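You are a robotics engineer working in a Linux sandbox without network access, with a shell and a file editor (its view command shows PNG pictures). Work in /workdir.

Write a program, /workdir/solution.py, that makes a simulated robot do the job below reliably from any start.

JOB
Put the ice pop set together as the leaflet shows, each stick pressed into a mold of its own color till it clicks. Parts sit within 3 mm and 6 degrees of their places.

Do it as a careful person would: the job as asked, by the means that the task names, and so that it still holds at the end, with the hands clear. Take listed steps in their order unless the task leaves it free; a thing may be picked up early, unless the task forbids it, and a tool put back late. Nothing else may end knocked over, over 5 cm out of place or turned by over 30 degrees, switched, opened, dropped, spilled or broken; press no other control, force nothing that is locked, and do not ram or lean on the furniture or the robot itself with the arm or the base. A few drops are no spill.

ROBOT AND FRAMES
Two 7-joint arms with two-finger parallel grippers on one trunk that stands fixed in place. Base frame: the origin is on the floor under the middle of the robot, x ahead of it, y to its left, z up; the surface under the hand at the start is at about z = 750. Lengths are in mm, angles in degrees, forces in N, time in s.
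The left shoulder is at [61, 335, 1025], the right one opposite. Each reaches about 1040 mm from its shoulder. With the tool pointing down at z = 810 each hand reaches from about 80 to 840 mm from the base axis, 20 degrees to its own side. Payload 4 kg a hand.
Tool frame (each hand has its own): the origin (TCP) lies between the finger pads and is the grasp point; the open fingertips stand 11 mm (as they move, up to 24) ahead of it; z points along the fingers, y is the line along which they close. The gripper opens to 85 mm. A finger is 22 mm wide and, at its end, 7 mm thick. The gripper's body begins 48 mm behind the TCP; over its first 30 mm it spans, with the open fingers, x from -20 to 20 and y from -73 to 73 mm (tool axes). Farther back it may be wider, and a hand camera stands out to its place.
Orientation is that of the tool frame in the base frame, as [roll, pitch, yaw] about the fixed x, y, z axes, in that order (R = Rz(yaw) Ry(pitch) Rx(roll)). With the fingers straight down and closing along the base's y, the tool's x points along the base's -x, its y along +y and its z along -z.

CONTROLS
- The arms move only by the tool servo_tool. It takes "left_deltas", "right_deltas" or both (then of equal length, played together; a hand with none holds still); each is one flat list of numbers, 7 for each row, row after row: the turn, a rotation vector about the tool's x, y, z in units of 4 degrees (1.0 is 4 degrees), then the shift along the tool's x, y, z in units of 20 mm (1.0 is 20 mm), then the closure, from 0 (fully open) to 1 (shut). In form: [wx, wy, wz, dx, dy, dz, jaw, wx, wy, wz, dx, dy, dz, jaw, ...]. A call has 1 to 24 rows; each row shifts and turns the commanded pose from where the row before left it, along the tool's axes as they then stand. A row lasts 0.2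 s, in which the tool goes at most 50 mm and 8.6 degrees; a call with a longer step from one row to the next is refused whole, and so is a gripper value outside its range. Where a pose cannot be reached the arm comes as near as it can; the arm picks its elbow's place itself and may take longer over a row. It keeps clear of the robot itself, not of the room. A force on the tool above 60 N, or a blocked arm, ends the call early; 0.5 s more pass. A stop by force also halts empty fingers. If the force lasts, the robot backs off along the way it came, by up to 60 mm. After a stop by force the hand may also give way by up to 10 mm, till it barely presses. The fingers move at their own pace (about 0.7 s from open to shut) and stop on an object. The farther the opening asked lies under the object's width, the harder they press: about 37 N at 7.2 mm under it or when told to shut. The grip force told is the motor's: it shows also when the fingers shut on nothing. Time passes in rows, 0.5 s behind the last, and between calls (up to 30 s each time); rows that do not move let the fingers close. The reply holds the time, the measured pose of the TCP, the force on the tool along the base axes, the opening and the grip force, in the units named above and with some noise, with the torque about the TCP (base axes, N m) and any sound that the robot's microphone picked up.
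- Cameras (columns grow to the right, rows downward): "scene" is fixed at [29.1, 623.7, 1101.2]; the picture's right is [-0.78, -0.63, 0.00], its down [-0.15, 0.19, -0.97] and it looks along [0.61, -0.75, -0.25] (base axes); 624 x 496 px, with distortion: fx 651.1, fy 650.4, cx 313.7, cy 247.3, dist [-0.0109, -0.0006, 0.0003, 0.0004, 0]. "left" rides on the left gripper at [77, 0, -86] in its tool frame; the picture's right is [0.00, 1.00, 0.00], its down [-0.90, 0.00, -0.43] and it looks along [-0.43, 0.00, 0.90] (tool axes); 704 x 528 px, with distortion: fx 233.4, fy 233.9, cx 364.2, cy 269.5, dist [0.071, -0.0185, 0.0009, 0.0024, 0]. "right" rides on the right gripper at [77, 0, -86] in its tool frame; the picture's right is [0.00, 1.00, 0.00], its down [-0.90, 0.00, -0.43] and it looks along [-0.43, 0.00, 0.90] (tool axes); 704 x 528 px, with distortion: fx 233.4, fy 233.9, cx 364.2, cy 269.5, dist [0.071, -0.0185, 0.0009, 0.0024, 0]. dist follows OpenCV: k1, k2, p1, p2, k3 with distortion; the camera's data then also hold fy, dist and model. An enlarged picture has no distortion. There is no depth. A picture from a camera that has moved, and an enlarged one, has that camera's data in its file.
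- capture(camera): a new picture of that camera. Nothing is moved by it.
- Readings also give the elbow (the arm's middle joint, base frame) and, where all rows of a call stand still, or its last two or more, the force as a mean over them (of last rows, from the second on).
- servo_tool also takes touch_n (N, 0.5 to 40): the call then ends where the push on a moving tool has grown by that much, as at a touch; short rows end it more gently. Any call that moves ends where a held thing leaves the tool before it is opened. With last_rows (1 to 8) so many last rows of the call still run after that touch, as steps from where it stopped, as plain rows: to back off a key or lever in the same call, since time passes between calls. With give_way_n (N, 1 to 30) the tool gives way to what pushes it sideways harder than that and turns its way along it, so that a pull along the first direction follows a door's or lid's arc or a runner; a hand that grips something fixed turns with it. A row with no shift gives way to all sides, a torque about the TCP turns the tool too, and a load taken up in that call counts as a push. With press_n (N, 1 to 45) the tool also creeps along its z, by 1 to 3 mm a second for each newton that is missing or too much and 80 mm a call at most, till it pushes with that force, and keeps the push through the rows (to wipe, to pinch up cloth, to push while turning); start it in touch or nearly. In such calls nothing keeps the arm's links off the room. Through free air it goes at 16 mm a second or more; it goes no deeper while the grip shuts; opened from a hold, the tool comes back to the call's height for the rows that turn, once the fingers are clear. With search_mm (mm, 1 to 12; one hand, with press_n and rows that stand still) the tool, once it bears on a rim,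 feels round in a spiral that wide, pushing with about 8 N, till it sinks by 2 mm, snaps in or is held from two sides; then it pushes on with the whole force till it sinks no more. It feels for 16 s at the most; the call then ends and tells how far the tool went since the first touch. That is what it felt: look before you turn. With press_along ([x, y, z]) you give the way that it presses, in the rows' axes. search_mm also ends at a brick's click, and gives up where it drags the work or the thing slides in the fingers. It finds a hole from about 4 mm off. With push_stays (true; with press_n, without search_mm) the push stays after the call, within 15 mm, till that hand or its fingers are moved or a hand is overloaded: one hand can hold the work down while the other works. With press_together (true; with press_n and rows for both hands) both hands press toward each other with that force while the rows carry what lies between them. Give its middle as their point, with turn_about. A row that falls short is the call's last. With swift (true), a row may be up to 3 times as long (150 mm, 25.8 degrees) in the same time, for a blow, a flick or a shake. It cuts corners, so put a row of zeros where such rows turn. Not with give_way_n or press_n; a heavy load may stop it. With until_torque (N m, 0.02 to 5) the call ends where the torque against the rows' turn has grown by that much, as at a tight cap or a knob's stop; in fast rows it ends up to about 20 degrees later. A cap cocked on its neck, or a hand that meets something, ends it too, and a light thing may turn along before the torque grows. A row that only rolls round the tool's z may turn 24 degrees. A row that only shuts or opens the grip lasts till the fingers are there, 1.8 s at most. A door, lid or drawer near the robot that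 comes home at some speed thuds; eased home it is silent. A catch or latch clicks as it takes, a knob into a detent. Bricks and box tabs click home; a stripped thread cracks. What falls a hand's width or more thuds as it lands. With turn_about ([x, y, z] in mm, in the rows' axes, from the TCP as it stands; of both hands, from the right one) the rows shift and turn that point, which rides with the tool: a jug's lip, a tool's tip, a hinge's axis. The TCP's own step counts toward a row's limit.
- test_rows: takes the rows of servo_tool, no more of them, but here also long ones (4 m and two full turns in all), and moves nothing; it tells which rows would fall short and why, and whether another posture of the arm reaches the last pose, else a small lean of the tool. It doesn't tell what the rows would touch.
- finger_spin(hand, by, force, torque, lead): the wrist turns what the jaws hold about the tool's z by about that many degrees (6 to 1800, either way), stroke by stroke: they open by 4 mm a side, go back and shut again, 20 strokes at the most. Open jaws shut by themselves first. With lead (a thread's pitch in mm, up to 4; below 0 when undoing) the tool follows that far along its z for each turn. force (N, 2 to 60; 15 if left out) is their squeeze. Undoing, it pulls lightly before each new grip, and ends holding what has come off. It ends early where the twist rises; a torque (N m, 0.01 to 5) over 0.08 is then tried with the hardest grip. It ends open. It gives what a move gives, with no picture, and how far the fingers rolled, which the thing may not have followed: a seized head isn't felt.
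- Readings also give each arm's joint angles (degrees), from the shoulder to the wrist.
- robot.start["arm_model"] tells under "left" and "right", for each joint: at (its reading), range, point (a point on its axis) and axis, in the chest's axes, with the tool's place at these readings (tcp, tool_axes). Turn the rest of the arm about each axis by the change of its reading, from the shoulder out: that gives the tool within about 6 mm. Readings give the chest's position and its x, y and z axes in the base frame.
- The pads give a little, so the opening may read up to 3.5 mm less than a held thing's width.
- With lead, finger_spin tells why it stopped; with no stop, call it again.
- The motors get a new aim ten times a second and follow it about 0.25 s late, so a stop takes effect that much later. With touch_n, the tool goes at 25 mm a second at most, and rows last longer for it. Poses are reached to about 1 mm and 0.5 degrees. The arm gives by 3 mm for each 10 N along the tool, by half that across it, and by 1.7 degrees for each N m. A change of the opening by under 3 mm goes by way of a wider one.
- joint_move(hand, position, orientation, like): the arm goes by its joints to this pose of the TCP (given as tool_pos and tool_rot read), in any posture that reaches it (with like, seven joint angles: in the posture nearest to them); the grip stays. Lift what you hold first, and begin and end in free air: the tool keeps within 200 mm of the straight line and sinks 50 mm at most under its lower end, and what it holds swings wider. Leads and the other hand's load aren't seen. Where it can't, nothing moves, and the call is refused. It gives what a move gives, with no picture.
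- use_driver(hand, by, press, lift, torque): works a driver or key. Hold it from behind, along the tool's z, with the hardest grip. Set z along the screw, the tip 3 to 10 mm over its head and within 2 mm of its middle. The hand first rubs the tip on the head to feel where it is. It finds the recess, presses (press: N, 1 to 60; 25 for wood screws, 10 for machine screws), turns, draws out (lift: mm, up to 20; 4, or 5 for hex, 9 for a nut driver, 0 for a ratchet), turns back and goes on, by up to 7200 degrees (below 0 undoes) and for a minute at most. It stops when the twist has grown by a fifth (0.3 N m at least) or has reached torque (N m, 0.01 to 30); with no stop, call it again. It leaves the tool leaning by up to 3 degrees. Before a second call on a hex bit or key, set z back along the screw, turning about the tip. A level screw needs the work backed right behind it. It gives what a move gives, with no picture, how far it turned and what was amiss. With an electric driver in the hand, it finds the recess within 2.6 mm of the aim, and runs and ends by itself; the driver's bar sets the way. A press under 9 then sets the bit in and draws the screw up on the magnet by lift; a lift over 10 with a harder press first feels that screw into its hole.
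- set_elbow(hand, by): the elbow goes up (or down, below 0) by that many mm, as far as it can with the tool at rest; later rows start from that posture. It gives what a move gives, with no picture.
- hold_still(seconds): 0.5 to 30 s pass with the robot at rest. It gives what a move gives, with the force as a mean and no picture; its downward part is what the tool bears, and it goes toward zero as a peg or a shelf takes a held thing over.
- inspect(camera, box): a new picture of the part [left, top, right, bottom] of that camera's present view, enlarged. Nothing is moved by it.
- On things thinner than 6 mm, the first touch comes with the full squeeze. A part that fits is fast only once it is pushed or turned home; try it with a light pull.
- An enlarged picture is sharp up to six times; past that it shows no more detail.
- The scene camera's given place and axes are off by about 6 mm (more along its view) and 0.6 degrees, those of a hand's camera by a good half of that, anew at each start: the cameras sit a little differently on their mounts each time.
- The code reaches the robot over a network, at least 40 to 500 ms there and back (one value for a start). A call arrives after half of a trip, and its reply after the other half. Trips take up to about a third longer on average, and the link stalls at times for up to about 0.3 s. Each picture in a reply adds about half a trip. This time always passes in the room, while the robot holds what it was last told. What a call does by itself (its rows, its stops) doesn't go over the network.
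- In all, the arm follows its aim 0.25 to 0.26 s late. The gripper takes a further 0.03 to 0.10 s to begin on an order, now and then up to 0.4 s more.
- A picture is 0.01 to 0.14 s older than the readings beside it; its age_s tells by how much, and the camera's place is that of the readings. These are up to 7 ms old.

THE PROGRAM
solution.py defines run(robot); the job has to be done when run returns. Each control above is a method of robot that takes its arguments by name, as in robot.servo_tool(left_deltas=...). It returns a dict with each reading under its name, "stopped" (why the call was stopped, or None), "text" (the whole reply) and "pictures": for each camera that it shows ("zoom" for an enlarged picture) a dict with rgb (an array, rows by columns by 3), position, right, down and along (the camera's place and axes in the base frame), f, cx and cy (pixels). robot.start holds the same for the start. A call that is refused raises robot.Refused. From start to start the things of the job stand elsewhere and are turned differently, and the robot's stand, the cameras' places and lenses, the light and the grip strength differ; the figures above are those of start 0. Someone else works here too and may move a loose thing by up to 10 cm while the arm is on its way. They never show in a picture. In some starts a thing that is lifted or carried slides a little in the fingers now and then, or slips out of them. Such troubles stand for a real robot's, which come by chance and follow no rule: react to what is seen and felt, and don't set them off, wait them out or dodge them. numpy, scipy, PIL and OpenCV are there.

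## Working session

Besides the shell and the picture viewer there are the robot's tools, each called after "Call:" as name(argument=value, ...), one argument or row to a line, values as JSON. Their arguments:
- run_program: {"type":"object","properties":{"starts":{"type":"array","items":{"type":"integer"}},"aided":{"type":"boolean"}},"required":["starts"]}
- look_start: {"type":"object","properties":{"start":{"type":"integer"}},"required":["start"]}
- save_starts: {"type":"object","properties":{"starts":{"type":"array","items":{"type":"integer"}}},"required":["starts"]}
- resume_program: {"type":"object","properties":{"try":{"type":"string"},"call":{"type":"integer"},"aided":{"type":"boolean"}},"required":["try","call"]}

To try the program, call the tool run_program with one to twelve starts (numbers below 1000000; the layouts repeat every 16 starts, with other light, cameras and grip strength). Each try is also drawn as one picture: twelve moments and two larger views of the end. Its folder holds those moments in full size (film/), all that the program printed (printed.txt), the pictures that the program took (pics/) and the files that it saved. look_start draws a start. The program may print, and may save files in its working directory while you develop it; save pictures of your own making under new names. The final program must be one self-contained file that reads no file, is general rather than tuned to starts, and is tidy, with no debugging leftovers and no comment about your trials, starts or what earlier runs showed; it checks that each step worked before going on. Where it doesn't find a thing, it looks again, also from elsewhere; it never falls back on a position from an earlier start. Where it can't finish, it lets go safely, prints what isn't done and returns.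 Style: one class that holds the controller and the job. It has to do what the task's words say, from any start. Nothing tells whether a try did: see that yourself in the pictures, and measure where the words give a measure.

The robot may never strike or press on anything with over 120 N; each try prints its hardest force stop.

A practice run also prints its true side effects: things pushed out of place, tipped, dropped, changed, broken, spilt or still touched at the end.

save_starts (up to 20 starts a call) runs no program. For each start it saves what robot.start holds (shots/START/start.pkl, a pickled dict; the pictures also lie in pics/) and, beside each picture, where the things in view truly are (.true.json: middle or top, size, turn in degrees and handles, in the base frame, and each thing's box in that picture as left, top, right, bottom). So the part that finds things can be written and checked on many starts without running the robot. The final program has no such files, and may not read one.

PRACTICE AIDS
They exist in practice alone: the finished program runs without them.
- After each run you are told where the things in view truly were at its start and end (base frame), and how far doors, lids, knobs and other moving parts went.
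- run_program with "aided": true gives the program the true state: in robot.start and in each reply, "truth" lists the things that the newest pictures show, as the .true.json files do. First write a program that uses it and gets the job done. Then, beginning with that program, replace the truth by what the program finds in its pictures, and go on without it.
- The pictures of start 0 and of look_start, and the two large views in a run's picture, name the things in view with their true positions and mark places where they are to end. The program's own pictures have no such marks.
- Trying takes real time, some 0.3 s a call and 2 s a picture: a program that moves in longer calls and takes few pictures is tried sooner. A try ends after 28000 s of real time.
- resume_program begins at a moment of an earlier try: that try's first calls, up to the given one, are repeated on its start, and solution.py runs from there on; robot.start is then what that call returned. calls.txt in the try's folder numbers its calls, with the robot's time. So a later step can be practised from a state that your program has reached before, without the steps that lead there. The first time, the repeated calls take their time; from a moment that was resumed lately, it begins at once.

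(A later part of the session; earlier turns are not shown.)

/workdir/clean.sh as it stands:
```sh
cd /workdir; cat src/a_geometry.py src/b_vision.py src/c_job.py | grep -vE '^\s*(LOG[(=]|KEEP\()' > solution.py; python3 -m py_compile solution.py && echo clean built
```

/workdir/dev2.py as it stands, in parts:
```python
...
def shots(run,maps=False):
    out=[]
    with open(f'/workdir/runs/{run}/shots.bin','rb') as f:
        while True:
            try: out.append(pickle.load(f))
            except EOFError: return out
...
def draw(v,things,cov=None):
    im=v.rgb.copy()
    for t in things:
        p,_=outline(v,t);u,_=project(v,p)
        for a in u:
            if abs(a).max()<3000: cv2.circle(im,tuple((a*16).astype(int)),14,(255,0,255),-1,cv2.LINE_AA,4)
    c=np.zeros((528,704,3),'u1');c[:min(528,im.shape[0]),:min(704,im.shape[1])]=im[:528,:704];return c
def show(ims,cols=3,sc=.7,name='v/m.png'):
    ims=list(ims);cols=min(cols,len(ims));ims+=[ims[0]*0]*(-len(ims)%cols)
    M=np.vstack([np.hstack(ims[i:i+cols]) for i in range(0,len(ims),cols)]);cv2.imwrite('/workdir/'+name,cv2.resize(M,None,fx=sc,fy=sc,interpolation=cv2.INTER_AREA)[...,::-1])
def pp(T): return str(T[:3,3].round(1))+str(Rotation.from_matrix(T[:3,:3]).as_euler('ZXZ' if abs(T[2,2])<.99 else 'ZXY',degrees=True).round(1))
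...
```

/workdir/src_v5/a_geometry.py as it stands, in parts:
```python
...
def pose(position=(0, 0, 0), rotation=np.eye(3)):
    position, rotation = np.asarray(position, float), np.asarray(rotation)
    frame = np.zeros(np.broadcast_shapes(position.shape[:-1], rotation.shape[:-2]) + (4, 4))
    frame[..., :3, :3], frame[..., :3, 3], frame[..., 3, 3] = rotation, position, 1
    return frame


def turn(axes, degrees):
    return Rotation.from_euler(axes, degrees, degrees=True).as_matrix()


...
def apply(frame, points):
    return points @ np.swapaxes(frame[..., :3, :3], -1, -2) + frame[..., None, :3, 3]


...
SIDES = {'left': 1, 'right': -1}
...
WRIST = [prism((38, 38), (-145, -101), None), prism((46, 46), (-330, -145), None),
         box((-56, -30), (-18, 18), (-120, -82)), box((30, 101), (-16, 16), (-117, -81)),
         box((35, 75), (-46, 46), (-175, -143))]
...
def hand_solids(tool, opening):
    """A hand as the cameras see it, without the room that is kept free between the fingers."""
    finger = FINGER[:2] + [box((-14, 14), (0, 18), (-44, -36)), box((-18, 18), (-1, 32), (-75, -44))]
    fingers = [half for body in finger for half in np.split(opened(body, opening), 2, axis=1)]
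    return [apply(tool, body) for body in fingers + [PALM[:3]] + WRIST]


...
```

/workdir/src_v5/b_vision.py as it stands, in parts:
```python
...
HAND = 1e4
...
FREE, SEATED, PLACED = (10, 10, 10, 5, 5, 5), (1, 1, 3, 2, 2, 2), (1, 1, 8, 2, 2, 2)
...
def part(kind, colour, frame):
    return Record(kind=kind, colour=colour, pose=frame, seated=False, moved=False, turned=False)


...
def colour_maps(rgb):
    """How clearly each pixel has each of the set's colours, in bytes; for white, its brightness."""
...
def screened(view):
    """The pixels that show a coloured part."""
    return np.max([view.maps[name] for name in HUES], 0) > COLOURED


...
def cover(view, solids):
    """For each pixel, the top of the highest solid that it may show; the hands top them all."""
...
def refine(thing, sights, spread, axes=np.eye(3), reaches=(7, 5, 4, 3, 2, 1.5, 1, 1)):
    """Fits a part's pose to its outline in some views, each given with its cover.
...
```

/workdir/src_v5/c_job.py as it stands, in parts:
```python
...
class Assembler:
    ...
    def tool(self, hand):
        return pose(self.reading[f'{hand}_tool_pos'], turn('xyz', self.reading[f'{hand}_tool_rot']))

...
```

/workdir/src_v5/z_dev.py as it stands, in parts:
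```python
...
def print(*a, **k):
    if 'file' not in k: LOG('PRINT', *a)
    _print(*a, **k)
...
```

```bash
cd /workdir && sh clean.sh; cat runs/019_start44/pics/240_zoom.json; echo; ls runs/019_start44/pics | head -40 | tr '\n' ' '; cat src/a_geometry.py
```

```text
clean built
{"position": [349.7, 559.9, 1170.5], "right": [0.8638, 0.0004, 0.5038], "down": [-0.4512, -0.4444, 0.774], "along": [0.2241, -0.8958, -0.3837], "f": 1408.8, "cx": 368.6, "cy": 551.9, "age_s": 0.102}
000_left.json 000_left.png 000_right.json 000_right.png 000_scene.json 000_scene.png 004_zoom.json 004_zoom.png 006_zoom.json 006_zoom.png 013_zoom.json 013_zoom.png 016_zoom.json 016_zoom.png 018_zoom.json 018_zoom.png 021_zoom.json 021_zoom.png 024_zoom.json 024_zoom.png 025_zoom.json 025_zoom.png 029_zoom.json 029_zoom.png 032_zoom.json 032_zoom.png 034_zoom.json 034_zoom.png 035_zoom.json 035_zoom.png 038_zoom.json 038_zoom.png 041_zoom.json 041_zoom.png 044_zoom.json 044_zoom.png 047_zoom.json 047_zoom.png 049_zoom.json 049_zoom.png """Puts the ice pop set together in the leaflet's order: legs, rack plate, molds, sticks.

Poses are 4x4 matrices in millimetres. A part's own frame lies in its middle, with z up as
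it stands in the finished set and x along its wider side.
"""
import re
from functools import lru_cache, reduce
from itertools import product
from types import SimpleNamespace as Record

import cv2
import numpy as np
from numpy.linalg import inv, norm
from scipy import ndimage
from scipy.spatial import KDTree
from scipy.spatial.transform import Rotation


# ---------------------------------------------------------------------------- geometry

def pose(position=(0, 0, 0), rotation=np.eye(3)):
    position, rotation = np.asarray(position, float), np.asarray(rotation)
    frame = np.zeros(np.broadcast_shapes(position.shape[:-1], rotation.shape[:-2]) + (4, 4))
    frame[..., :3, :3], frame[..., :3, 3], frame[..., 3, 3] = rotation, position, 1
    return frame


def turn(axes, degrees):
    return Rotation.from_euler(axes, degrees, degrees=True).as_matrix()


def motion(vector):
    """The pose made of a rotation vector in degrees and a shift."""
    return pose(vector[..., 3:], Rotation.from_rotvec(vector[..., :3], degrees=True).as_matrix())


def difference(start, end):
    """The turn and shift from one pose to another, in the axes of the first."""
    step = inv(start) @ end
    return np.r_[Rotation.from_matrix(step[:3, :3]).as_rotvec(degrees=True), step[:3, 3]]


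def raised(frame, height):
    return pose(np.multiply.outer(height, (0, 0, 1))) @ frame


def apply(frame, points):
    return points @ np.swapaxes(frame[..., :3, :3], -1, -2) + frame[..., None, :3, 3]


def unit(vectors):
    return vectors / (norm(vectors, axis=-1, keepdims=True) + 1e-12)


def solid(*sections, corner=None, at=(0, 0)):
    """A convex body as a stack of rings, from sections (z, half length, half width).

    The rings are ellipses, or rectangles if a corner radius is given.
    """
    count = 11 if corner is None or corner > 5 else 4 if corner else 1
    angle = np.concatenate([np.linspace(0, np.pi / 2, count) + k * np.pi / 2 for k in range(4)])
    circle = np.stack([np.cos(angle), np.sin(angle)], 1)
    quadrant = np.repeat([(1, 1), (-1, 1), (-1, -1), (1, -1)], count, axis=0)
    rings = []
    for z, *half in sections:
        radius = np.array(half if corner is None else [min(corner, *half)] * 2)
        flat = at + quadrant * (half - radius) + radius * circle
        rings.append(np.c_[flat, np.full(len(flat), z)])
    return np.array(rings)


def prism(half, z, corner=0, at=(0, 0)):
    return solid((z[0], *half), (z[1], *half), corner=corner, at=at)


def box(x, y, z):
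    return prism((np.ptp(x) / 2, np.ptp(y) / 2), z, at=(np.mean(x), np.mean(y)))


def along_loop(loop, step):
    """Evenly spaced points round a closed line, with the number of the edge each lies on."""
    sides = np.roll(loop, -1, 0) - loop
    ends = np.r_[0, np.cumsum(norm(sides, axis=1))]
    way = np.arange(step / 2, ends[-1], step)
    edge = np.searchsorted(ends, way) - 1
    return loop[edge] + unit(sides[edge]) * (way - ends[edge])[:, None], edge


def thinned(points, step):
    return points[np.unique(np.round(points / step), axis=0, return_index=True)[1]]


def skin(solids, step):
    """Points all over some solids, about a step apart."""
    points = []
    for body in solids:
        rings = [0 * body[0] + body[0].mean(0), *body, 0 * body[0] + body[-1].mean(0)]
        points += list(body)
        for low, high in zip(rings, rings[1:]):
            for loop in np.linspace(low, high, int(norm(high - low, axis=1).max() / step) + 2):
                points.append(along_loop(loop, step)[0])
    return thinned(np.vstack(points), .7 * step)


# -------------------------------------------------------------------- the set's shapes

HOLES = list(product((-64, 0, 64), (32, -32)))
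SOCKETS = [(-108, 0), (108, 0)]
SOLIDS = {
    'foot': [prism((124.4, 61.9), (-13, -7.7), 20)]
    + [prism((10.5, 31.5), (-7, 13), at=at) for at in SOCKETS],
    'plate': [prism((121.9, 56.9), (-14, -8), 18), prism((28, 5), (-8, 14))],
    'leg': [prism((25, 4), (-42, 28)), solid((28, 12, 4), (40, 12, 4), (42, 10, 2), corner=0)],
    'mold': [solid((-43, 15.4, 8.5), (-41, 17.4, 10.5), (27, 21, 12.6)),
             prism((25.4, 15.4), (27, 43), None)],
    'stick': [prism((6.1, 1.4), (-48, -4)), prism((15.5, 9.3), (-4, 2), None),
              solid((2, 27, 16), (7, 27, 16), (8, 26, 15)),
              solid((8, 11, 5.5), (46, 11, 5.5), (48, 9, 3.5), corner=4)],
}
# The white parts are told by the rims of their upper faces; rims of openings run backwards.
RIMS = {
    'foot': [SOLIDS['foot'][0][1]]
    + [solid((12.2, 4.3, 25.4), corner=0, at=at)[0, ::-1] for at in SOCKETS],
    'plate': [SOLIDS['plate'][0][1]]
    + [solid((-8.8, 21.8, 13.1), at=at)[0, ::-1] for at in HOLES]
    + [solid((-8.8, 4.5, 12.5), corner=0, at=at)[0, ::-1] for at in SOCKETS],
}
# The board and what is fixed to it, seen from where the foot lies: x to the right, y away.
BOARD = box((-415, 415), (-95, 245), (-25, -13))
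FIXTURES = [prism((101.5, 63), (-13, 9), 12, (-271, 0))]
FIXTURES += [prism((18, 12.5), (-13, 33), 4, at) for at in product((200, 270, 340), (-35, 35))]
FIXTURES += [prism((11, 31), (-13, 1), at=(x, 155)) for x in (-175, 175)]
# Other things stand beyond the left end of the work area.
CLUTTER = box((-900, -620), (-200, 390), (45, 47))
LEAFLET = pose((0, 248, -25), turn('x', 65))
PAGE = apply(LEAFLET, box((-205, 205), (0, 295), (-3, 3)))
HUES = {'red': (0, .7), 'yellow': (45, .72), 'green': (110, .52), 'blue': (210, .58)}


@lru_cache(None)
def surface(kind, step):
    return skin(SOLIDS[kind], step)


# ------------------------------------------------------------------------ hand and arm

SIDES = {'left': 1, 'right': -1}
MOUNT = pose((77, 0, -86), turn('zy', (90, -25.5)))
FINGER = [box((-11, 11), (0, 7), (-37.5, 0)), box((-8, 8), (7, 13.5), (-36, -6.5)),
          box((-17, 17), (0, 20), (-44, -36)), box((-20, 20), (-32, 32), (-52, -44))]
PALM = solid((-101, 30, 40), (-87, 30, 66), (-55, 24, 66), (-30, 20, 52), corner=0)
WRIST = [prism((38, 38), (-145, -101), None), prism((46, 46), (-330, -145), None),
         box((-56, -30), (-18, 18), (-120, -82)), box((30, 101), (-16, 16), (-117, -81)),
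         box((35, 75), (-46, 46), (-175, -143))]
FINGER_POINTS, HAND_POINTS = skin(FINGER, 4.5), skin([PALM] + WRIST, 16)
SWIVELS = np.arange(-80, 81, 10)


def fingertip(opening):
    """How far the fingertips stand ahead of the TCP."""
    return np.sqrt(57.5 ** 2 - (opening / 2 - 5.7) ** 2) - 33


def opened(points, opening):
    """Points of one finger, measured from the tip of its face, on both fingers of an open hand."""
    shift = np.stack([0 * opening, opening / 2, fingertip(opening)], -1)[..., None, :]
    return np.concatenate([points + shift, (points + shift) * (1, -1, 1)], -2)


def hand_solids(tool, opening):
    """A hand as the cameras see it, without the room that is kept free between the fingers."""
    finger = FINGER[:2] + [box((-14, 14), (0, 18), (-44, -36)), box((-18, 18), (-1, 32), (-75, -44))]
    fingers = [half for body in finger for half in np.split(opened(body, opening), 2, axis=1)]
    return [apply(tool, body) for body in fingers + [PALM[:3]] + WRIST]


def twists(axes):
    """The angle about each axis of a chain, from the axis before it to the axis after it."""
    a, b, c = axes[..., :-2, :], axes[..., 1:-1, :], axes[..., 2:, :]
    return np.degrees(np.arctan2((np.cross(a, c) * b).sum(-1),
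                                 (a * c).sum(-1) - (a * b).sum(-1) * (c * b).sum(-1)))


def read_arm(model, chest):
    points, axes = apply(chest, np.array(model['point'])), unit(model['axis'] @ chest[:3, :3].T)
    tool = chest @ pose(model['tcp'], np.transpose(model['tool_axes']))
    links = (np.diff([*points[1::2], tool[:3, 3]], axis=0) * axes[2::2]).sum(1)
    return Record(points=points, axes=axes, tool=tool, links=links, at=np.array(model['at']),
                  limits=np.transpose(model['range']), shoulder=np.r_[points[0, :2], points[1, 2]],
                  bend=np.sign(np.cross(axes[2], axes[4]) @ axes[3]),
                  zero=model['at'] - twists(np.vstack([(1, 0, 0), axes, tool[:3, 1]])))


def forward(arm, angles):
    """The tool's poses and the joints' places for rows of joint angles."""
    frame, joints = np.tile(np.eye(4), (len(angles), 1, 1)), []
    for point, axis, angle in zip(arm.points, arm.axes, (angles - arm.at).T):
        joints.append(apply(frame, point[None])[:, 0])
        spin = Rotation.from_rotvec(np.outer(angle, axis), degrees=True).as_matrix()
        frame = frame @ pose(point, spin) @ pose(-point)
    return frame @ arm.tool, np.stack(joints, 1)


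def postures(arm, tools):
    """The joint angles that reach each tool pose, and how strained each such posture is."""
    upper, fore, hand = abs(arm.links)
    pointing = tools[:, None, :3, 2]
    wrist = tools[:, None, :3, 3] - hand * pointing
    span, out = norm(wrist - arm.shoulder, axis=-1, keepdims=True), unit(wrist - arm.shoulder)
    across = unit(np.cross((0, 0, 1), out))
    lean = np.arccos(np.clip((upper ** 2 + span ** 2 - fore ** 2) / (2 * upper * span), -1, 1))
    swivel = np.radians(SWIVELS)[:, None]
    elbow = arm.shoulder + upper * (np.cos(lean) * out + np.sin(lean) * (
        np.cos(swivel) * np.cross(out, across) + np.sin(swivel) * across))
    third, fifth, seventh = (np.sign(link) * unit(way) for link, way in zip(
        arm.links, (elbow - arm.shoulder, wrist - elbow, pointing)))
    angles = np.concatenate([twists(np.stack(np.broadcast_arrays(
        (1., 0, 0), arm.axes[0], second * unit(np.cross(arm.axes[0], third)), third,
        arm.bend * unit(np.cross(third, fifth)), fifth, sixth * unit(np.cross(fifth, seventh)),
        seventh, tools[:, None, :3, 1]), -2)) for second, sixth in product((1, -1), (1, -1))], 1)
    angles = (angles + arm.zero + 180) % 360 - 180
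    margin = np.minimum(angles - arm.limits[0], arm.limits[1] - angles)
    strain = ((np.maximum(28 - margin, 0) / 12) ** 2).sum(-1) + np.tile(SWIVELS / 50, 4) ** 2
    strain += (np.maximum(25 - abs(angles[..., 5]), 0) / 15) ** 2
    strain += ((angles[..., :5:2] / 130) ** 2).sum(-1)
    possible = (margin.min(-1) > 7) & (span[..., 0] < upper + fore - 8) & (wrist[..., 0] > 170)
    return angles, np.where(possible, strain, np.inf)


# ------------------------------------------------------------------ free room and grasps

# Where fingers can bear on each part: the part's axis along which they close, the middle and
# the half sizes of the strip they touch, the width, a price, and whether it serves for fitting.
GRIPS = {
    'leg': [('y', (0, 0, 26), (11, 14), 8, 0, True), ('x', (0, 0, 12), (4, 15), 50, 1, True),
            ('x', (0, 0, 36), (4, 5), 24, 1, True), ('x', (0, 0, -24), (4, 16), 50, 3, False),
            ('y', (14, 0, -7), (10, 32), 8, 3, False), ('y', (-14, 0, -7), (10, 32), 8, 3, False),
            ('z', (20, 0, -7), (4, 5), 70, 2, False), ('z', (-20, 0, -7), (4, 5), 70, 2, False)],
    'plate': [('y', (0, 0, 4), (14, 9), 10, 0, True), ('x', (0, 0, 4), (5, 9), 56, 1, True)],
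    'mold': [('y', (0, 0, 35), (1.5, 8), 30.6, 0, True), ('x', (0, 0, 35), (1, 8), 50.8, .7, True),
             ('x', (0, 0, -15), (1, 18), 37.6, 3, False), ('y', (0, 0, -15), (1, 18), 22.6, 3, False)],
    'stick': [('x', (0, 0, 28), (1.5, 17), 22, 0, True), ('y', (0, 0, 28), (7, 17), 11, 0, True),
              ('x', (0, 0, -26), (1.4, 18), 12.2, 2, False),
              ('z', (0, 13, 5), (2, 9), 6, 2, False), ('z', (0, -13, 5), (2, 9), 6, 2, False)],
}
CLOSING = {'x': turn('z', 90), 'y': np.eye(3), 'z': np.roll(np.eye(3), 1, 0)}
CROWDING = {7: .3, 4: .7, 2: 2, 1: np.inf}


@lru_cache(None)
def grasps(kind):
    """All ways to hold a part: the tool's pose in the part's frame, width, cost and use."""
    # A leg that lies flat leaves room only for the corners of slanting fingers.
    slight = kind == 'leg'
    rows, depths = [], (-9, -7.5, -5, -3.5) * slight + (-2, 1, 4, 8, 13)
    for axis, middle, half, width, price, fitting in GRIPS[kind]:
        contact, tip = pose(middle, CLOSING[axis]), fingertip(width)
        strip = np.array(list(product((-1, 0, 1), [0], np.linspace(-1, 1, 15)))) * (half[0], 0, half[1])
        body = apply(inv(contact), surface(kind, 3))
        body = body[(abs(body) < 70).all(1)]
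        for angle, along, past in product(range(-180, 180, 15), (-5, 0, 5), depths):
            tool = pose((0, 0, along), turn('y', angle + 180)) @ pose((0, 0, past - tip))
            x, y, z = abs(apply(inv(tool), body) * (1, 1, 0)).T
            z = tip - apply(inv(tool), body)[:, 2]
            pinched = (x < 12.5) & (z > -1.5) & (y > width / 2 + 1) & (y < width / 2 + 14)
            pad = apply(inv(tool), strip)[:, ::2] - (0, tip)
            pad = pad[(abs(pad[:, 0]) < 10) & (pad[:, 1] < -1) & (pad[:, 1] > -35)]
            if pinched.any() or ((x < 22) & (z > 35)).any() or len(pad) < (3 if slight else 6):
                continue
            cost = (price + max(22 - norm(np.ptp(pad, axis=0)), 0) / 8
                    + max(9 + pad[:, 1].min(), 0) / 4 + abs(pad[:, 0].mean()) / 10)
            for grasp in contact @ tool @ pose(rotation=turn('z', (0, 180))):
                x, _, z = apply(inv(grasp), SOLIDS[kind][0][0]).mean(0) - MOUNT[:3, 3]
                rows.append((grasp, width, cost + 2 * (kind != 'plate' and -x > .56 * z), fitting))
    return [np.array(column) for column in zip(*rows)]


def terrain(points, middle, reach, cell, margins, floor):
    """Maps of the greatest height round a middle, widened by each of the margins."""
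    corner, size = middle[:2] - np.array(reach), 2 * reach // cell + 1
    index = np.rint((points[:, :2] - corner) / cell).astype(int)
    inside = ((index >= 0) & (index < size)).all(1)
    heights = np.full((size, size), floor, 'f4')
    np.maximum.at(heights, tuple(index[inside].T), points[inside, 2].astype('f4'))
    return Record(corner=corner, cell=cell, maps={margin: cv2.dilate(heights, cv2.getStructuringElement(
        cv2.MORPH_ELLIPSE, (2 * margin // cell + 1,) * 2)) for margin in margins})


def headroom(land, points):
    """For each margin, how far each set of points stays above the terrain."""
    size = len(next(iter(land.maps.values())))
    index = np.clip(np.rint((points[..., :2] - land.corner) / land.cell), 0, size - 1).astype(int)
    index = index[..., 0] * size + index[..., 1]
    return {margin: (points[..., 2] - heights.take(index)).min(-1)
            for margin, heights in land.maps.items()}


def crowding(land, tools, openings):
    """A cost for how close the fingers come to the terrain, going straight down to each pose."""
    room = headroom(land, apply(tools, opened(FINGER_POINTS, openings)))
    return sum(np.where(room[margin] < 1.2, CROWDING[margin], 0) for margin in room)
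```

```bash
cd /workdir && cat src/b_vision.py
```

```text
# ------------------------------------------------------------------------------- seeing

HAND = 1e4
CELL, PLAN_CORNER, PLAN_CELLS = 3, (150, -720), (240, 480)
# How far a part's three turns and three shifts may be off before a fit.
FREE, SEATED, PLACED = (10, 10, 10, 5, 5, 5), (1, 1, 3, 2, 2, 2), (1, 1, 8, 2, 2, 2)
LEVEL, NUDGED = (.1, .1, 3, 1.2, 1.2, .1), (.1, .1, .7, .7, .7, .1)
HELD_FLAT, HELD_ROUND = (1.2, 4, 1.2, 2, .5, 2), (4, 4, 4, 2, .5, 2)
COLOURED, UNSEEN = 130, 3
LOG=lambda *a:None


def part(kind, colour, frame):
    return Record(kind=kind, colour=colour, pose=frame, seated=False, moved=False, turned=False)


def bodies(parts):
    return [apply(thing.pose, body) for thing in parts for body in SOLIDS[thing.kind]]


def aimed(eye, target, heading):
    """The tool pose that puts the camera at the eye, with the target clear of the fingers."""
    z = unit(np.subtract(target, eye))
    y = unit(np.cross(z, turn('z', heading)[:, 0]))
    rotation = np.array([np.cross(y, z), y, z]).T @ turn('y', 14)
    return pose(eye - rotation @ MOUNT[:3, 3], rotation)


def colour_maps(rgb):
    """How clearly each pixel has each of the set's colours, in bytes; for white, its brightness."""
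    image = cv2.GaussianBlur(rgb.astype('f4'), (0, 0), .7)
    some = image[::6, ::6].reshape(-1, 3) + 1
    grey = some[np.argsort(np.ptp(some, axis=1) / some.max(1) + (some.max(1) < 50))[:len(some) // 2]]
    image /= np.median(grey / grey.mean(1, keepdims=True), axis=0)
    hue, saturation, value = cv2.split(cv2.cvtColor(image, cv2.COLOR_RGB2HSV))
    saturation *= value / (value + 15)
    maps = {name: 255 * np.minimum(saturation / full, 1)
            * np.clip((28 - abs((hue - middle + 180) % 360 - 180)) / 10, 0, 1)
            for name, (middle, full) in HUES.items()}
    maps['white'] = np.minimum(image.min(2), 255)
    return {name: layer.astype('u1') for name, layer in maps.items()}


def screened(view):
    """The pixels that show a coloured part."""
    return np.max([view.maps[name] for name in HUES], 0) > COLOURED


def lens(view):
    return np.array([[view.f, 0, view.centre[0]], [0, view.f, view.centre[1]], [0, 0, 1]])


def project(view, points):
    local = (points - view.pose[:3, 3]) @ view.pose[:3, :3]
    depth = np.maximum(local[..., 2:], 1)
    return view.centre + view.f * local[..., :2] / depth, depth[..., 0]


def sample(image, pixels, outside):
    flat = pixels.astype('f4').reshape(-1, pixels.shape[-2], 2)
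    return cv2.remap(image.astype('f4', copy=False), flat, None, cv2.INTER_LINEAR,
                     borderValue=outside).reshape(pixels.shape[:-1])


def cover(view, solids):
    """For each pixel, the top of the highest solid that it may show; the hands top them all."""
    layers = sorted(((body[..., 2].max(), body) for body in solids), key=lambda layer: layer[0])
    image = np.zeros(view.maps['white'].shape, 'f4')
    for top, body in layers + [(HAND, body) for body in view.hands]:
        pixels, depth = project(view, body.reshape(-1, 3))
        if depth.max() > 1:
            hull = cv2.convexHull(np.clip(pixels, -2e4, 2e4).astype('i4'))
            cv2.fillConvexPoly(image, hull, float(top))
            cv2.polylines(image, [hull], True, float(top), 3 + int(2 * view.f / depth.mean()))
    return image


def outline(view, thing):
    """Points on a part's outline in a view, and the ways out of the part there in the picture."""
    if thing.kind in RIMS:
        loops = [apply(thing.pose, rim[::-1]) for rim in RIMS[thing.kind]]
    else:
        loops = [body.reshape(-1, 3) for body in bodies([thing])]
        loops = [loop[cv2.convexHull(project(view, loop)[0].astype('f4'), returnPoints=False)[:, 0]]
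                 for loop in loops]
    corners = [project(view, loop)[0] for loop in loops]
    outward = [unit(np.roll(loop, -1, 0) - loop)[:, ::-1] * (1, -1) for loop in corners]
    points, ways = [], []
    for index, loop in enumerate(loops):
        spots, edge = along_loop(loop, 4 if thing.kind in RIMS else 2.5)
        pixels, depth = project(view, spots)
        shown = np.ones(len(spots), bool)
        for other in range(0 if thing.kind in RIMS else len(loops)):
            if other != index:
                beyond = pixels @ outward[other].T - (outward[other] * corners[other]).sum(1)
                shown &= beyond.max(1) > .6 * view.f / depth
        points.append(spots[shown])
        ways.append(outward[index][edge[shown]])
    return np.vstack(points), np.vstack(ways)


def edges(view, thing, covered, reach):
    """Seeks the picture's edge across each visible point of a part's outline.

    Gives the points, the way in space that moves each across its edge, and how far that edge
    is in mm (nan where none lies within reach). In a far view both are scaled down.
    """
    points, ways = outline(view, thing)
    pixels, depth = project(view, points)
    shown = sample(covered, pixels, HAND) < points[:, 2] + 3
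    points, ways, pixels, depth = points[shown], ways[shown], pixels[shown], depth[shown]
    if not len(points):
        return points, points, depth
    weight = min(330 / np.median(depth), 1)
    span = np.clip(reach / weight * view.f / np.median(depth), 2.5, 80)
    steps = np.arange(-span - 1, span + 1.01, .5)
    line = sample(view.maps[thing.colour], pixels[:, None] + steps[:, None] * ways[:, None], np.nan)
    drop, steps = np.nan_to_num(line[:, :-4] - line[:, 4:]), steps[2:-2]
    crests = drop[:, 1:-1] * (drop[:, 1:-1] >= np.maximum(drop[:, :-2], drop[:, 2:]))
    peak = 1 + (crests * np.exp(-.5 * (steps[1:-1] / span) ** 2)).argmax(1)
    before, top, after = (drop[np.arange(len(peak)), peak + k] for k in (-1, 0, 1))
    offset = steps[peak] + (before - after) / np.minimum(before - 2 * top + after, -1e-3) / 4
    found = (top > (9 if thing.colour == 'white' else 32)) & (top >= np.maximum(before, after))
    across = np.c_[ways, -(ways * (pixels - view.centre)).sum(1) / view.f] @ view.pose[:3, :3].T
    return points, weight * across, weight * np.where(found, offset * depth / view.f, np.nan)


def leverage(frame, points, across):
    """How a small motion in a frame's axes moves points across their edges."""
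    across = across @ frame[:3, :3]
    return np.c_[np.radians(np.cross(apply(inv(frame), points), across)), across]


def robust_step(rows, offsets, scale, spread, drift):
    """The motion that best closes the offsets, with outliers weighed down and a pull to the start."""
    rows, offsets = rows[np.isfinite(offsets)], offsets[np.isfinite(offsets)]
    step, pull = np.zeros(len(spread)), 1 / np.square(spread)
    for _ in range(4):
        weighed = rows.T / (1 + ((offsets - rows @ step) / scale) ** 2) / (3 * scale) ** 2
        step = np.linalg.solve(weighed @ rows + np.diag(pull), weighed @ offsets - pull * drift)
    return step


def refine(thing, sights, spread, axes=np.eye(3), reaches=(7, 5, 4, 3, 2, 1.5, 1, 1)):
    """Fits a part's pose to its outline in some views, each given with its cover.

    The spread is how far each turn and shift, in the given axes, may be off. Gives the share
    of the outline that fits; one that can hardly be seen counts as fitting by half.
    """
    drift = np.zeros(6)
    for reach in reaches:
        points, across, offsets = map(np.concatenate, zip(*(
            edges(view, thing, covered, reach) for view, covered in sights)))
        frame = pose(thing.pose[:3, 3], axes)
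        step = robust_step(leverage(frame, points, across), offsets, reach / 3, spread, drift)
        thing.pose = frame @ motion(step) @ inv(frame) @ thing.pose
        drift += step
    return ((abs(offsets) < 1.5).sum() + 4) / (len(offsets) + 8)


def calibrate(views, things, mounts):
    """Fits the cameras' mounts together with the poses of some level parts."""
    spread = np.r_[np.tile((1, 1, 1, 5, 5, 8), len(mounts)),
                   np.tile((.02, .02, 5, 10, 10, 1), len(things))]
    drift = np.zeros(len(spread))
    for reach in (12, 10, 8, 6, 4, 3, 2, 1.5, 1, 1):
        rows, offsets = [], []
        for view in views:
            covered, mount = cover(view, []), list(mounts).index(view.hand)
            for index, thing in enumerate(things, len(mounts)):
                points, across, offset = edges(view, thing, covered, reach)
                row = np.zeros((len(points), len(spread)))
                row[:, 6 * mount:6 * mount + 6] = -leverage(view.pose, points, across)
                row[:, 6 * index:6 * index + 6] = leverage(thing.pose, points, across)
                rows.append(row)
                offsets.append(offset)
        step = robust_step(np.vstack(rows), np.concatenate(offsets), reach / 4, spread, drift)
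        drift += step
        moves = iter(motion(step.reshape(-1, 6)))
        for hand in mounts:
            mounts[hand] = mounts[hand] @ next(moves)
        for thing in things:
            thing.pose = thing.pose @ next(moves)
        for view in views:
            view.pose = view.tool @ mounts[view.hand]
    return np.mean(abs(np.concatenate(offsets)) < 1)


def plan_view(view, image, height, outside=0):
    """A picture laid out on the plan's grid, as if all that it shows lay at one height."""
    grid = np.transpose([(0, CELL, 0, 0), (CELL, 0, 0, 0), (*PLAN_CORNER, height, 1)])
    warp = lens(view) @ inv(view.pose)[:3] @ grid
    return cv2.warpPerspective(image, warp, PLAN_CELLS[::-1], borderValue=outside,
                               flags=cv2.INTER_LINEAR | cv2.WARP_INVERSE_MAP)


def peaks(values, size, least):
    """The cells that top their surroundings, highest first."""
    cells = np.argwhere((values == ndimage.maximum_filter(values, size)) & (values > least))
    return cells[np.argsort(-values[tuple(cells.T)])]


def bright_patches(kind, sights, height):
    """The likeliest level poses of the foot or the plate with its middle at a height."""
    top, total, count = height + RIMS[kind][0][0, 2], 0, .1
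    for view, covered in sights:
        shown = plan_view(view, covered, top, HAND) < top + 3
        brightness = np.log(view.maps['white'] + np.float32(10))
        total += shown * plan_view(view, brightness - np.median(brightness), top)
        count += shown
    seen = (count > 1).astype('f4')
    plan = seen * (total / count).astype('f4')
    plan -= cv2.GaussianBlur(plan, (0, 0), 6) / (cv2.GaussianBlur(seen, (0, 0), 6) + .01)
    plan = seen * np.clip(plan, -.15, .15)
    best, yaws = np.zeros((2, *PLAN_CELLS))
    for yaw in range(-180, 0, 3):
        shape = np.zeros((111, 111), 'f4')
        for index, rim in enumerate(RIMS[kind]):
            corners = (rim @ turn('z', yaw).T)[:, 1::-1] / CELL + 55
            cv2.fillPoly(shape, [(16 * corners).astype('i4')], float(index == 0), shift=4)
        shape -= cv2.GaussianBlur(shape, (0, 0), 6)
        match = cv2.filter2D(plan, -1, shape, borderType=cv2.BORDER_CONSTANT)
        yaws[match > best], best = yaw, np.maximum(best, match)
    return [pose((*PLAN_CORNER + CELL * cell, height), turn('z', yaws[tuple(cell)]))
            for cell in peaks(best, 21, 0)[:5]]


def find_white(kind, views, heights, apart=None):
    """The foot or the plate where its outline best fits the views, apart from the other of them."""
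    sights = [(view, np.maximum(cover(view, []), HAND * ndimage.maximum_filter(screened(view), 5)))
              for view in views]
    best, guess = 0, pose()
    for frame in (frame for height in heights for frame in bright_patches(kind, sights, height)):
        if apart is None or norm(frame[:3, 3] - apart.pose[:3, 3]) > 60:
            fits = [refine(part(kind, 'white', frame), [sight], FREE)
                    for sight in showing(sights, frame[:3, 3])[:4]]
            LOG('white', kind, frame[:3, 3], sum(fits) / max(len(fits), 3))
            if sum(fits) / max(len(fits), 3) > best:
                best, guess = sum(fits) / max(len(fits), 3), frame
    return part(kind, 'white', guess)


def seeds(views, solids, known, board):
    """For each colour, the places on the table where most views show it, apart from known parts."""
    levels = board[2, 3] + np.arange(-21, 135, 2 * CELL)
    ayes = np.zeros((len(levels), *PLAN_CELLS, len(HUES)), 'u1')
    noes = np.zeros_like(ayes)
    for view in views:
        covered = cover(view, solids + bodies(known))
        colours = np.dstack([(view.maps[name] > COLOURED) & (cover(view, bodies(
            thing for thing in known if thing.colour == name)) == 0) for name in HUES]).astype('u1')
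        covered[screened(view)] = HAND
        for index, height in enumerate(levels):
            ayes[index] += plan_view(view, colours, height)
            noes[index] += (plan_view(view, covered, height, HAND) < height + 3)[..., None]
    places = {}
    for index, colour in enumerate(HUES):
        votes = ayes[..., index].astype('f4')
        doubts = 4 * noes[..., index] + .7 * (ayes.max(-1) > 0) + .8 * (ayes.sum(-1, 'u1') - votes)
        votes /= votes + doubts + 1
        votes = (ndimage.gaussian_filter(votes, (1, 2, 2), mode='constant')
                 - ndimage.uniform_filter(votes, (1, 27, 27)))
        cells = peaks(votes, (5, 7, 7), .12)
        points = np.c_[PLAN_CORNER + CELL * cells[:, 1:], levels[cells[:, 0]]]
        x, y, _ = apply(inv(board), points).T
        places[colour] = points[(abs(x) < 615) & (y < 245)]
    return places


@lru_cache(None)
def silhouettes(kind):
    """Points on a part's outline as seen from each polar angle and bearing, ten degrees apart."""
    table = np.ones((19, 10, 4, 36), 'f4')
    for polar, bearing in product(range(19), range(10)):
        camera = pose(rotation=turn('ZY', (10 * bearing, 10 * polar + 180))) @ pose((0, 0, -350))
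        points = outline(Record(pose=camera, f=1, centre=0), part(kind, None, pose()))[0]
        table[polar, bearing, :3] = points[np.linspace(0, len(points) - 1, 36).astype(int)].T
    return table


@lru_cache(None)
def attitudes():
    return turn('ZXZ', [(yaw, tilt, roll) for tilt in range(0, 181, 15) for roll in range(0, 180, 30)
                        for yaw in np.arange(0, 360, 15 / max(np.sin(np.radians(tilt)), .01))])


def misfit_map(view, covered, colour, seed):
    """For each pixel, how badly the outline of a part of that colour near the seed would lie there.

    The first layer holds where the outline shows; the second is the height below which it is hidden.
    """
    mask = (view.maps[colour] > COLOURED).astype('u1')
    size = project(view, seed)[1] / view.f
    inward, outward = (size * cv2.distanceTransform(m, cv2.DIST_L2, 3) for m in (mask, 1 - mask))
    cost = np.minimum(inward, 6) + np.minimum(outward, 10)
    hidden = np.where(mask | (outward < UNSEEN), 0, np.where(screened(view), HAND, covered))
    return np.dstack([np.where(covered < HAND, cost, UNSEEN), hidden]).astype('f4')


def misfit(kind, frames, maps):
    """How badly a part's outline fits the views' misfit maps, for each of many poses."""
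    total = 0
    for view, layers in maps:
        eye = unit(((view.pose[:3, 3] - frames[:, None, :3, 3]) @ frames[:, :3, :3])[:, 0])
        angles = np.degrees([np.arccos(eye[:, 2]), np.arctan2(abs(eye[:, 1]), abs(eye[:, 0]))])
        camera = (np.vstack([lens(view) @ inv(view.pose)[:3], (0, 0, 1, 0)]) @ frames).astype('f4')
        camera[..., :2] *= np.where(eye[:, None, :2] < 0, -1, 1)
        points = camera @ silhouettes(kind)[tuple(np.rint(angles / 10).astype(int))]
        x, y, depth, height = points.swapaxes(0, 1)
        cost, hidden = cv2.split(cv2.remap(layers, x / depth, y / depth, cv2.INTER_NEAREST,
                                           borderValue=(UNSEEN, 0)))
        total += np.where(height < hidden, UNSEEN, cost).mean(1)
    return total / len(maps)


def likeliest_pose(kind, maps, seed, floor):
    """The least misfit of a part round a seed point and above a floor, and the pose that has it."""
    random, half = np.random.default_rng(0), surface(kind, 8)[:, 2].max()
    trials = pose(seed, attitudes())[:, None] @ pose([(0, 0, z) for z in range(-30, 31, 10)])
    for size, keep in zip(np.geomspace(1, .15, 12), (60, 45, 30, 24, 20, 16, 12, 10, 8, 6, 4, 2)):
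        costs = misfit(kind, trials.reshape(-1, 4, 4), maps).reshape(trials.shape[:2])
        costs += np.maximum(floor - 3 - trials[..., 2, 3] + half * abs(trials[..., 2, 2]), 0) / 5
        order = np.argsort(costs.min(1))[:keep]
        frames = trials[order, costs.argmin(1)[order]]
        steps = random.normal(size=(40, 6)) * (7, 7, 16, 4, 4, 4) * size
        trials = frames[:, None] @ motion(np.vstack([np.zeros(6), steps]))
    return costs.min(), frames[0]


def showing(sights, point):
    """Those of the views with their covers that have a point in the picture."""
    near = sorted(sights, key=lambda sight: norm(sight[0].pose[:3, 3] - point))
    return [(view, covered) for view, covered in near
            if sample(covered, project(view, point[None])[0], HAND)[0] < HAND][:6]


def is_new(thing, known):
    return all(norm(thing.pose[:3, 3] - other.pose[:3, 3]) > 14 for other in known)


def find_coloured(views, solids, known, missing, board, least_fit):
    """Finds missing parts, given as (kind, colour), among known solids and parts."""
    sights = [(view, cover(view, solids + bodies(known))) for view in views]
    found, missing = [], list(missing)
    for colour, places in seeds(views, solids, known, board).items():
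        for seed in places[:10]:
            kinds = sorted({kind for kind, hue in missing if hue == colour})
            near = showing(sights, seed)
            if not kinds or len(near) < 2 or any(
                    norm(apply(thing.pose, surface(thing.kind, 8)) - seed, axis=1).min() < 14
                    for thing in found if thing.colour == colour):
                continue
            maps = [(view, misfit_map(view, covered, colour, seed)) for view, covered in near]
            x, y, _ = apply(inv(board), seed[None])[0]
            floor = board[2, 3] - (13 if abs(x) < 365 and -45 < y < 195 else 25)
            guesses = [(*likeliest_pose(kind, maps, seed, floor), kind) for kind in kinds]
            _, frame, kind = min(guesses, key=lambda guess: guess[0])
            thing = part(kind, colour, frame)
            fit = refine(thing, near, FREE)
            LOG(colour, seed, len(near), [(g[2][0], round(float(g[0]), 2)) for g in guesses], round(fit, 2))
            if fit > least_fit and is_new(thing, known + found):
                lay_flat(thing, near, fit)
                found.append(thing)
                missing.remove((thing.kind, colour))
    return found


def lie(thing):
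    """How far a part is rolled off its flat side, and how far it is tilted from upright."""
    x, y, z = thing.pose[2, :3]
    return np.degrees([np.arctan(x / (y + 1e-9)), np.arctan2(np.hypot(x, y), z)])


def lay_flat(thing, sights, fit):
    """Rolls a lying part, round enough to hide a slight roll, onto its flat side if that fits too."""
    roll, tilt = lie(thing)
    if (thing.kind == 'mold' and abs(roll) < 10 and abs(tilt - 90) < 12
            or thing.kind == 'stick' and abs(roll) < 5 and abs(tilt - 104) < 2.5):
        flat = part(thing.kind, thing.colour, thing.pose @ pose(rotation=turn('z', -roll)))
        if refine(flat, sights, NUDGED, reaches=(2, 1.5, 1)) > fit - .03:
            thing.pose = flat.pose


def find_held(thing, sights, tool):
    """Fits a part to where the fingers had it, or to where it has slid between them."""
    pads, expected = tool @ pose((0, 0, 12)), thing.pose
    spread = HELD_ROUND if thing.kind == 'mold' else HELD_FLAT
    fit = refine(thing, sights, spread, tool[:3, :3])
    if fit < .8:
        white = thing.kind in RIMS
        angles, shifts = (range(-12, 13, 12), range(-10, 11, 10)) if white else (
            range(-180, 180, 6), range(-24, 25, 4))
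        slides = np.array(list(product([0], angles, [0], shifts, [0], shifts)))
        frames = pads @ motion(slides) @ inv(pads) @ expected
        if not white:
            maps = [(view, misfit_map(view, covered, thing.colour, expected[:3, 3]))
                    for view, covered in sights]
            costs = misfit(thing.kind, frames, maps) + norm(slides, axis=1) / 200
            frames = frames[np.argsort(costs)[:6]]
        for frame in frames:
            slid = part(thing.kind, thing.colour, frame)
            better = refine(slid, sights, spread, tool[:3, :3])
            if better > fit + .06:
                fit, thing.pose = better, slid.pose
    return fit


def read_panel(view, page):
    """The colours of the six molds in the leaflet's view from above, or None if it is unclear."""
    grid = np.stack(np.meshgrid(np.arange(0., 240), np.arange(0., 150), 0), -1)[:, :, 0]
    pixels = project(view, apply(page, grid))[0]
    colours = [name for name in HUES if name != 'blue']
    maps = np.array([cv2.blur(sample(view.maps[name], pixels, 0), (13, 7)) for name in colours])
    spots, gaps = (np.array([np.roll(maps, (-round(y * down), -round(x * .535)), (1, 2))
                             for x, y in HOLES]) for down in (.5, 0))
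    match = spots.max(1).min(0) - gaps.max((0, 1))
    row, column = np.unravel_index(match.argmax(), match.shape)
    layout = [colours[index] for index in spots[:, :, row, column].argmax(1)]
    LOG('leaflet', row, column, match.max(), layout)
    return layout if match.max() > 70 and sorted(layout) == sorted(2 * colours) else None
```

Call:
save_starts(
  starts=[44],
)

```text
shots/44: start.pkl, pics/000_scene.true.json, pics/000_right.true.json, pics/000_left.true.json
```

```bash
cd /workdir && cat > t25.py <<'EOF'
from dev2 import *
import json
r=pickle.load(open('shots/44/start.pkl','rb'))
S=shots('020_start44'); mounts={p['hand']:p['mount'] for p in S[30:60]}
given={}
for h in SIDES:
    c=r['pictures'][h];C=pose(c['position'],np.transpose([c['right'],c['down'],c['along']]))
    given[h]=inv(pose(r[f'{h}_tool_pos'],turn('xyz',r[f'{h}_tool_rot'])))@C
def load(n,h):
    j=json.load(open(f'runs/019_start44/pics/{n:03d}_zoom.json'));im=cv2.imread(f'runs/019_start44/pics/{n:03d}_zoom.png')[...,::-1].copy()
    R=Rotation.from_matrix(np.transpose([j['right'],j['down'],j['along']])).as_matrix()
    T=pose(j['position'],R)@inv(given[h])
    return Record(hand=h,tool=T,pose=T@mounts[h],f=j['f'],centre=np.array([j['cx'],j['cy']]),maps=colour_maps(im),rgb=im)
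ims=[]
for a,b in ((240,241),(249,250),(257,258),(266,267)):
    L,R=load(a,'left'),load(b,'right')
    for v,o in ((L,R),(R,L)):
        op={'left':np.float64(85),'right':np.float64(50)}
        v.hands=hand_solids(v.tool,op[v.hand])[:-len(WRIST)]+hand_solids(o.tool,op[o.hand])
    plate=part('plate','white',pose((538.5,80,852),turn('z',-90)))
    fp=refine(plate,[(v,np.maximum(cover(v,[]),HAND*ndimage.maximum_filter(screened(v),5))) for v in (L,R)],SEATED)
    best=None
    for dz in (10,20,30,40):
        m=part('mold','green',pose((506,144,890+dz),turn('z',90)))
        f=refine(m,[(v,cover(v,[])) for v in (L,R)],FREE)
        if not best or f>best[0]: best=(f,m)
    f,m=best
    print('tool',pp(R.tool),R.tool[:3,2].round(2),'plate',pp(plate.pose),round(fp,2),'mold',pp(m.pose),round(f,2),'tip',apply(m.pose,np.array([[0,0,-43.]]))[0],'grasp',pp(inv(m.pose)@R.tool))
    ims+=[draw(v,[plate,m]) for v in (L,R)]
show(ims[:4],2,.9)
EOF
python3 t25.py
```

```text
tool [488.6 143.8 943.4][ 90.6 104.4 -89.5] [ 1.   0.  -0.2] plate [537.7  81.2 852.8][-90.2   0.1  -0.1] 0.83 mold [503.9 143.3 904.1][82.1 -3.7 -0.5] 0.88 tip [506.7 143.3 861.2] grasp [-1.3 12.7 40.2][  8.6 108.  -89.4]
tool [491.8 143.  944.4][ 94.6 106.2 -89.9] [ 1.   0.1 -0.3] plate [537.8  81.2 852.7][-90.2   0.2  -0. ] 0.83 mold [504.6 143.9 903.9][64.  -4.1 -3.9] 0.9 tip [508.7 145.2 861.2] grasp [-3.6  8.2 41.5][ 30.1 111.8 -91.3]
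tool [495.  141.7 944.5][ 98.5 107.  -86.6] [ 0.9  0.1 -0.3] plate [537.9  81.2 852.6][-90.4   0.2  -0.1] 0.83 mold [506.6 144.7 904.1][67.7 -1.8 -5.8] 0.85 tip [509.5 148.2 861.3] grasp [-3.   8.3 41.2][ 29.2 111.5 -91. ]
tool [496.  139.7 943.6][101.9 107.3 -86.1] [ 0.9  0.2 -0.3] plate [538.1  81.2 852.6][-90.3   0.2  -0.1] 0.84 mold [506.9 143.9 903. ][68.8 -1.8 -5.7] 0.97 tip [509.7 147.4 860.2] grasp [-3.8  7.3 41.4][ 31.6 111.9 -90.2]
```

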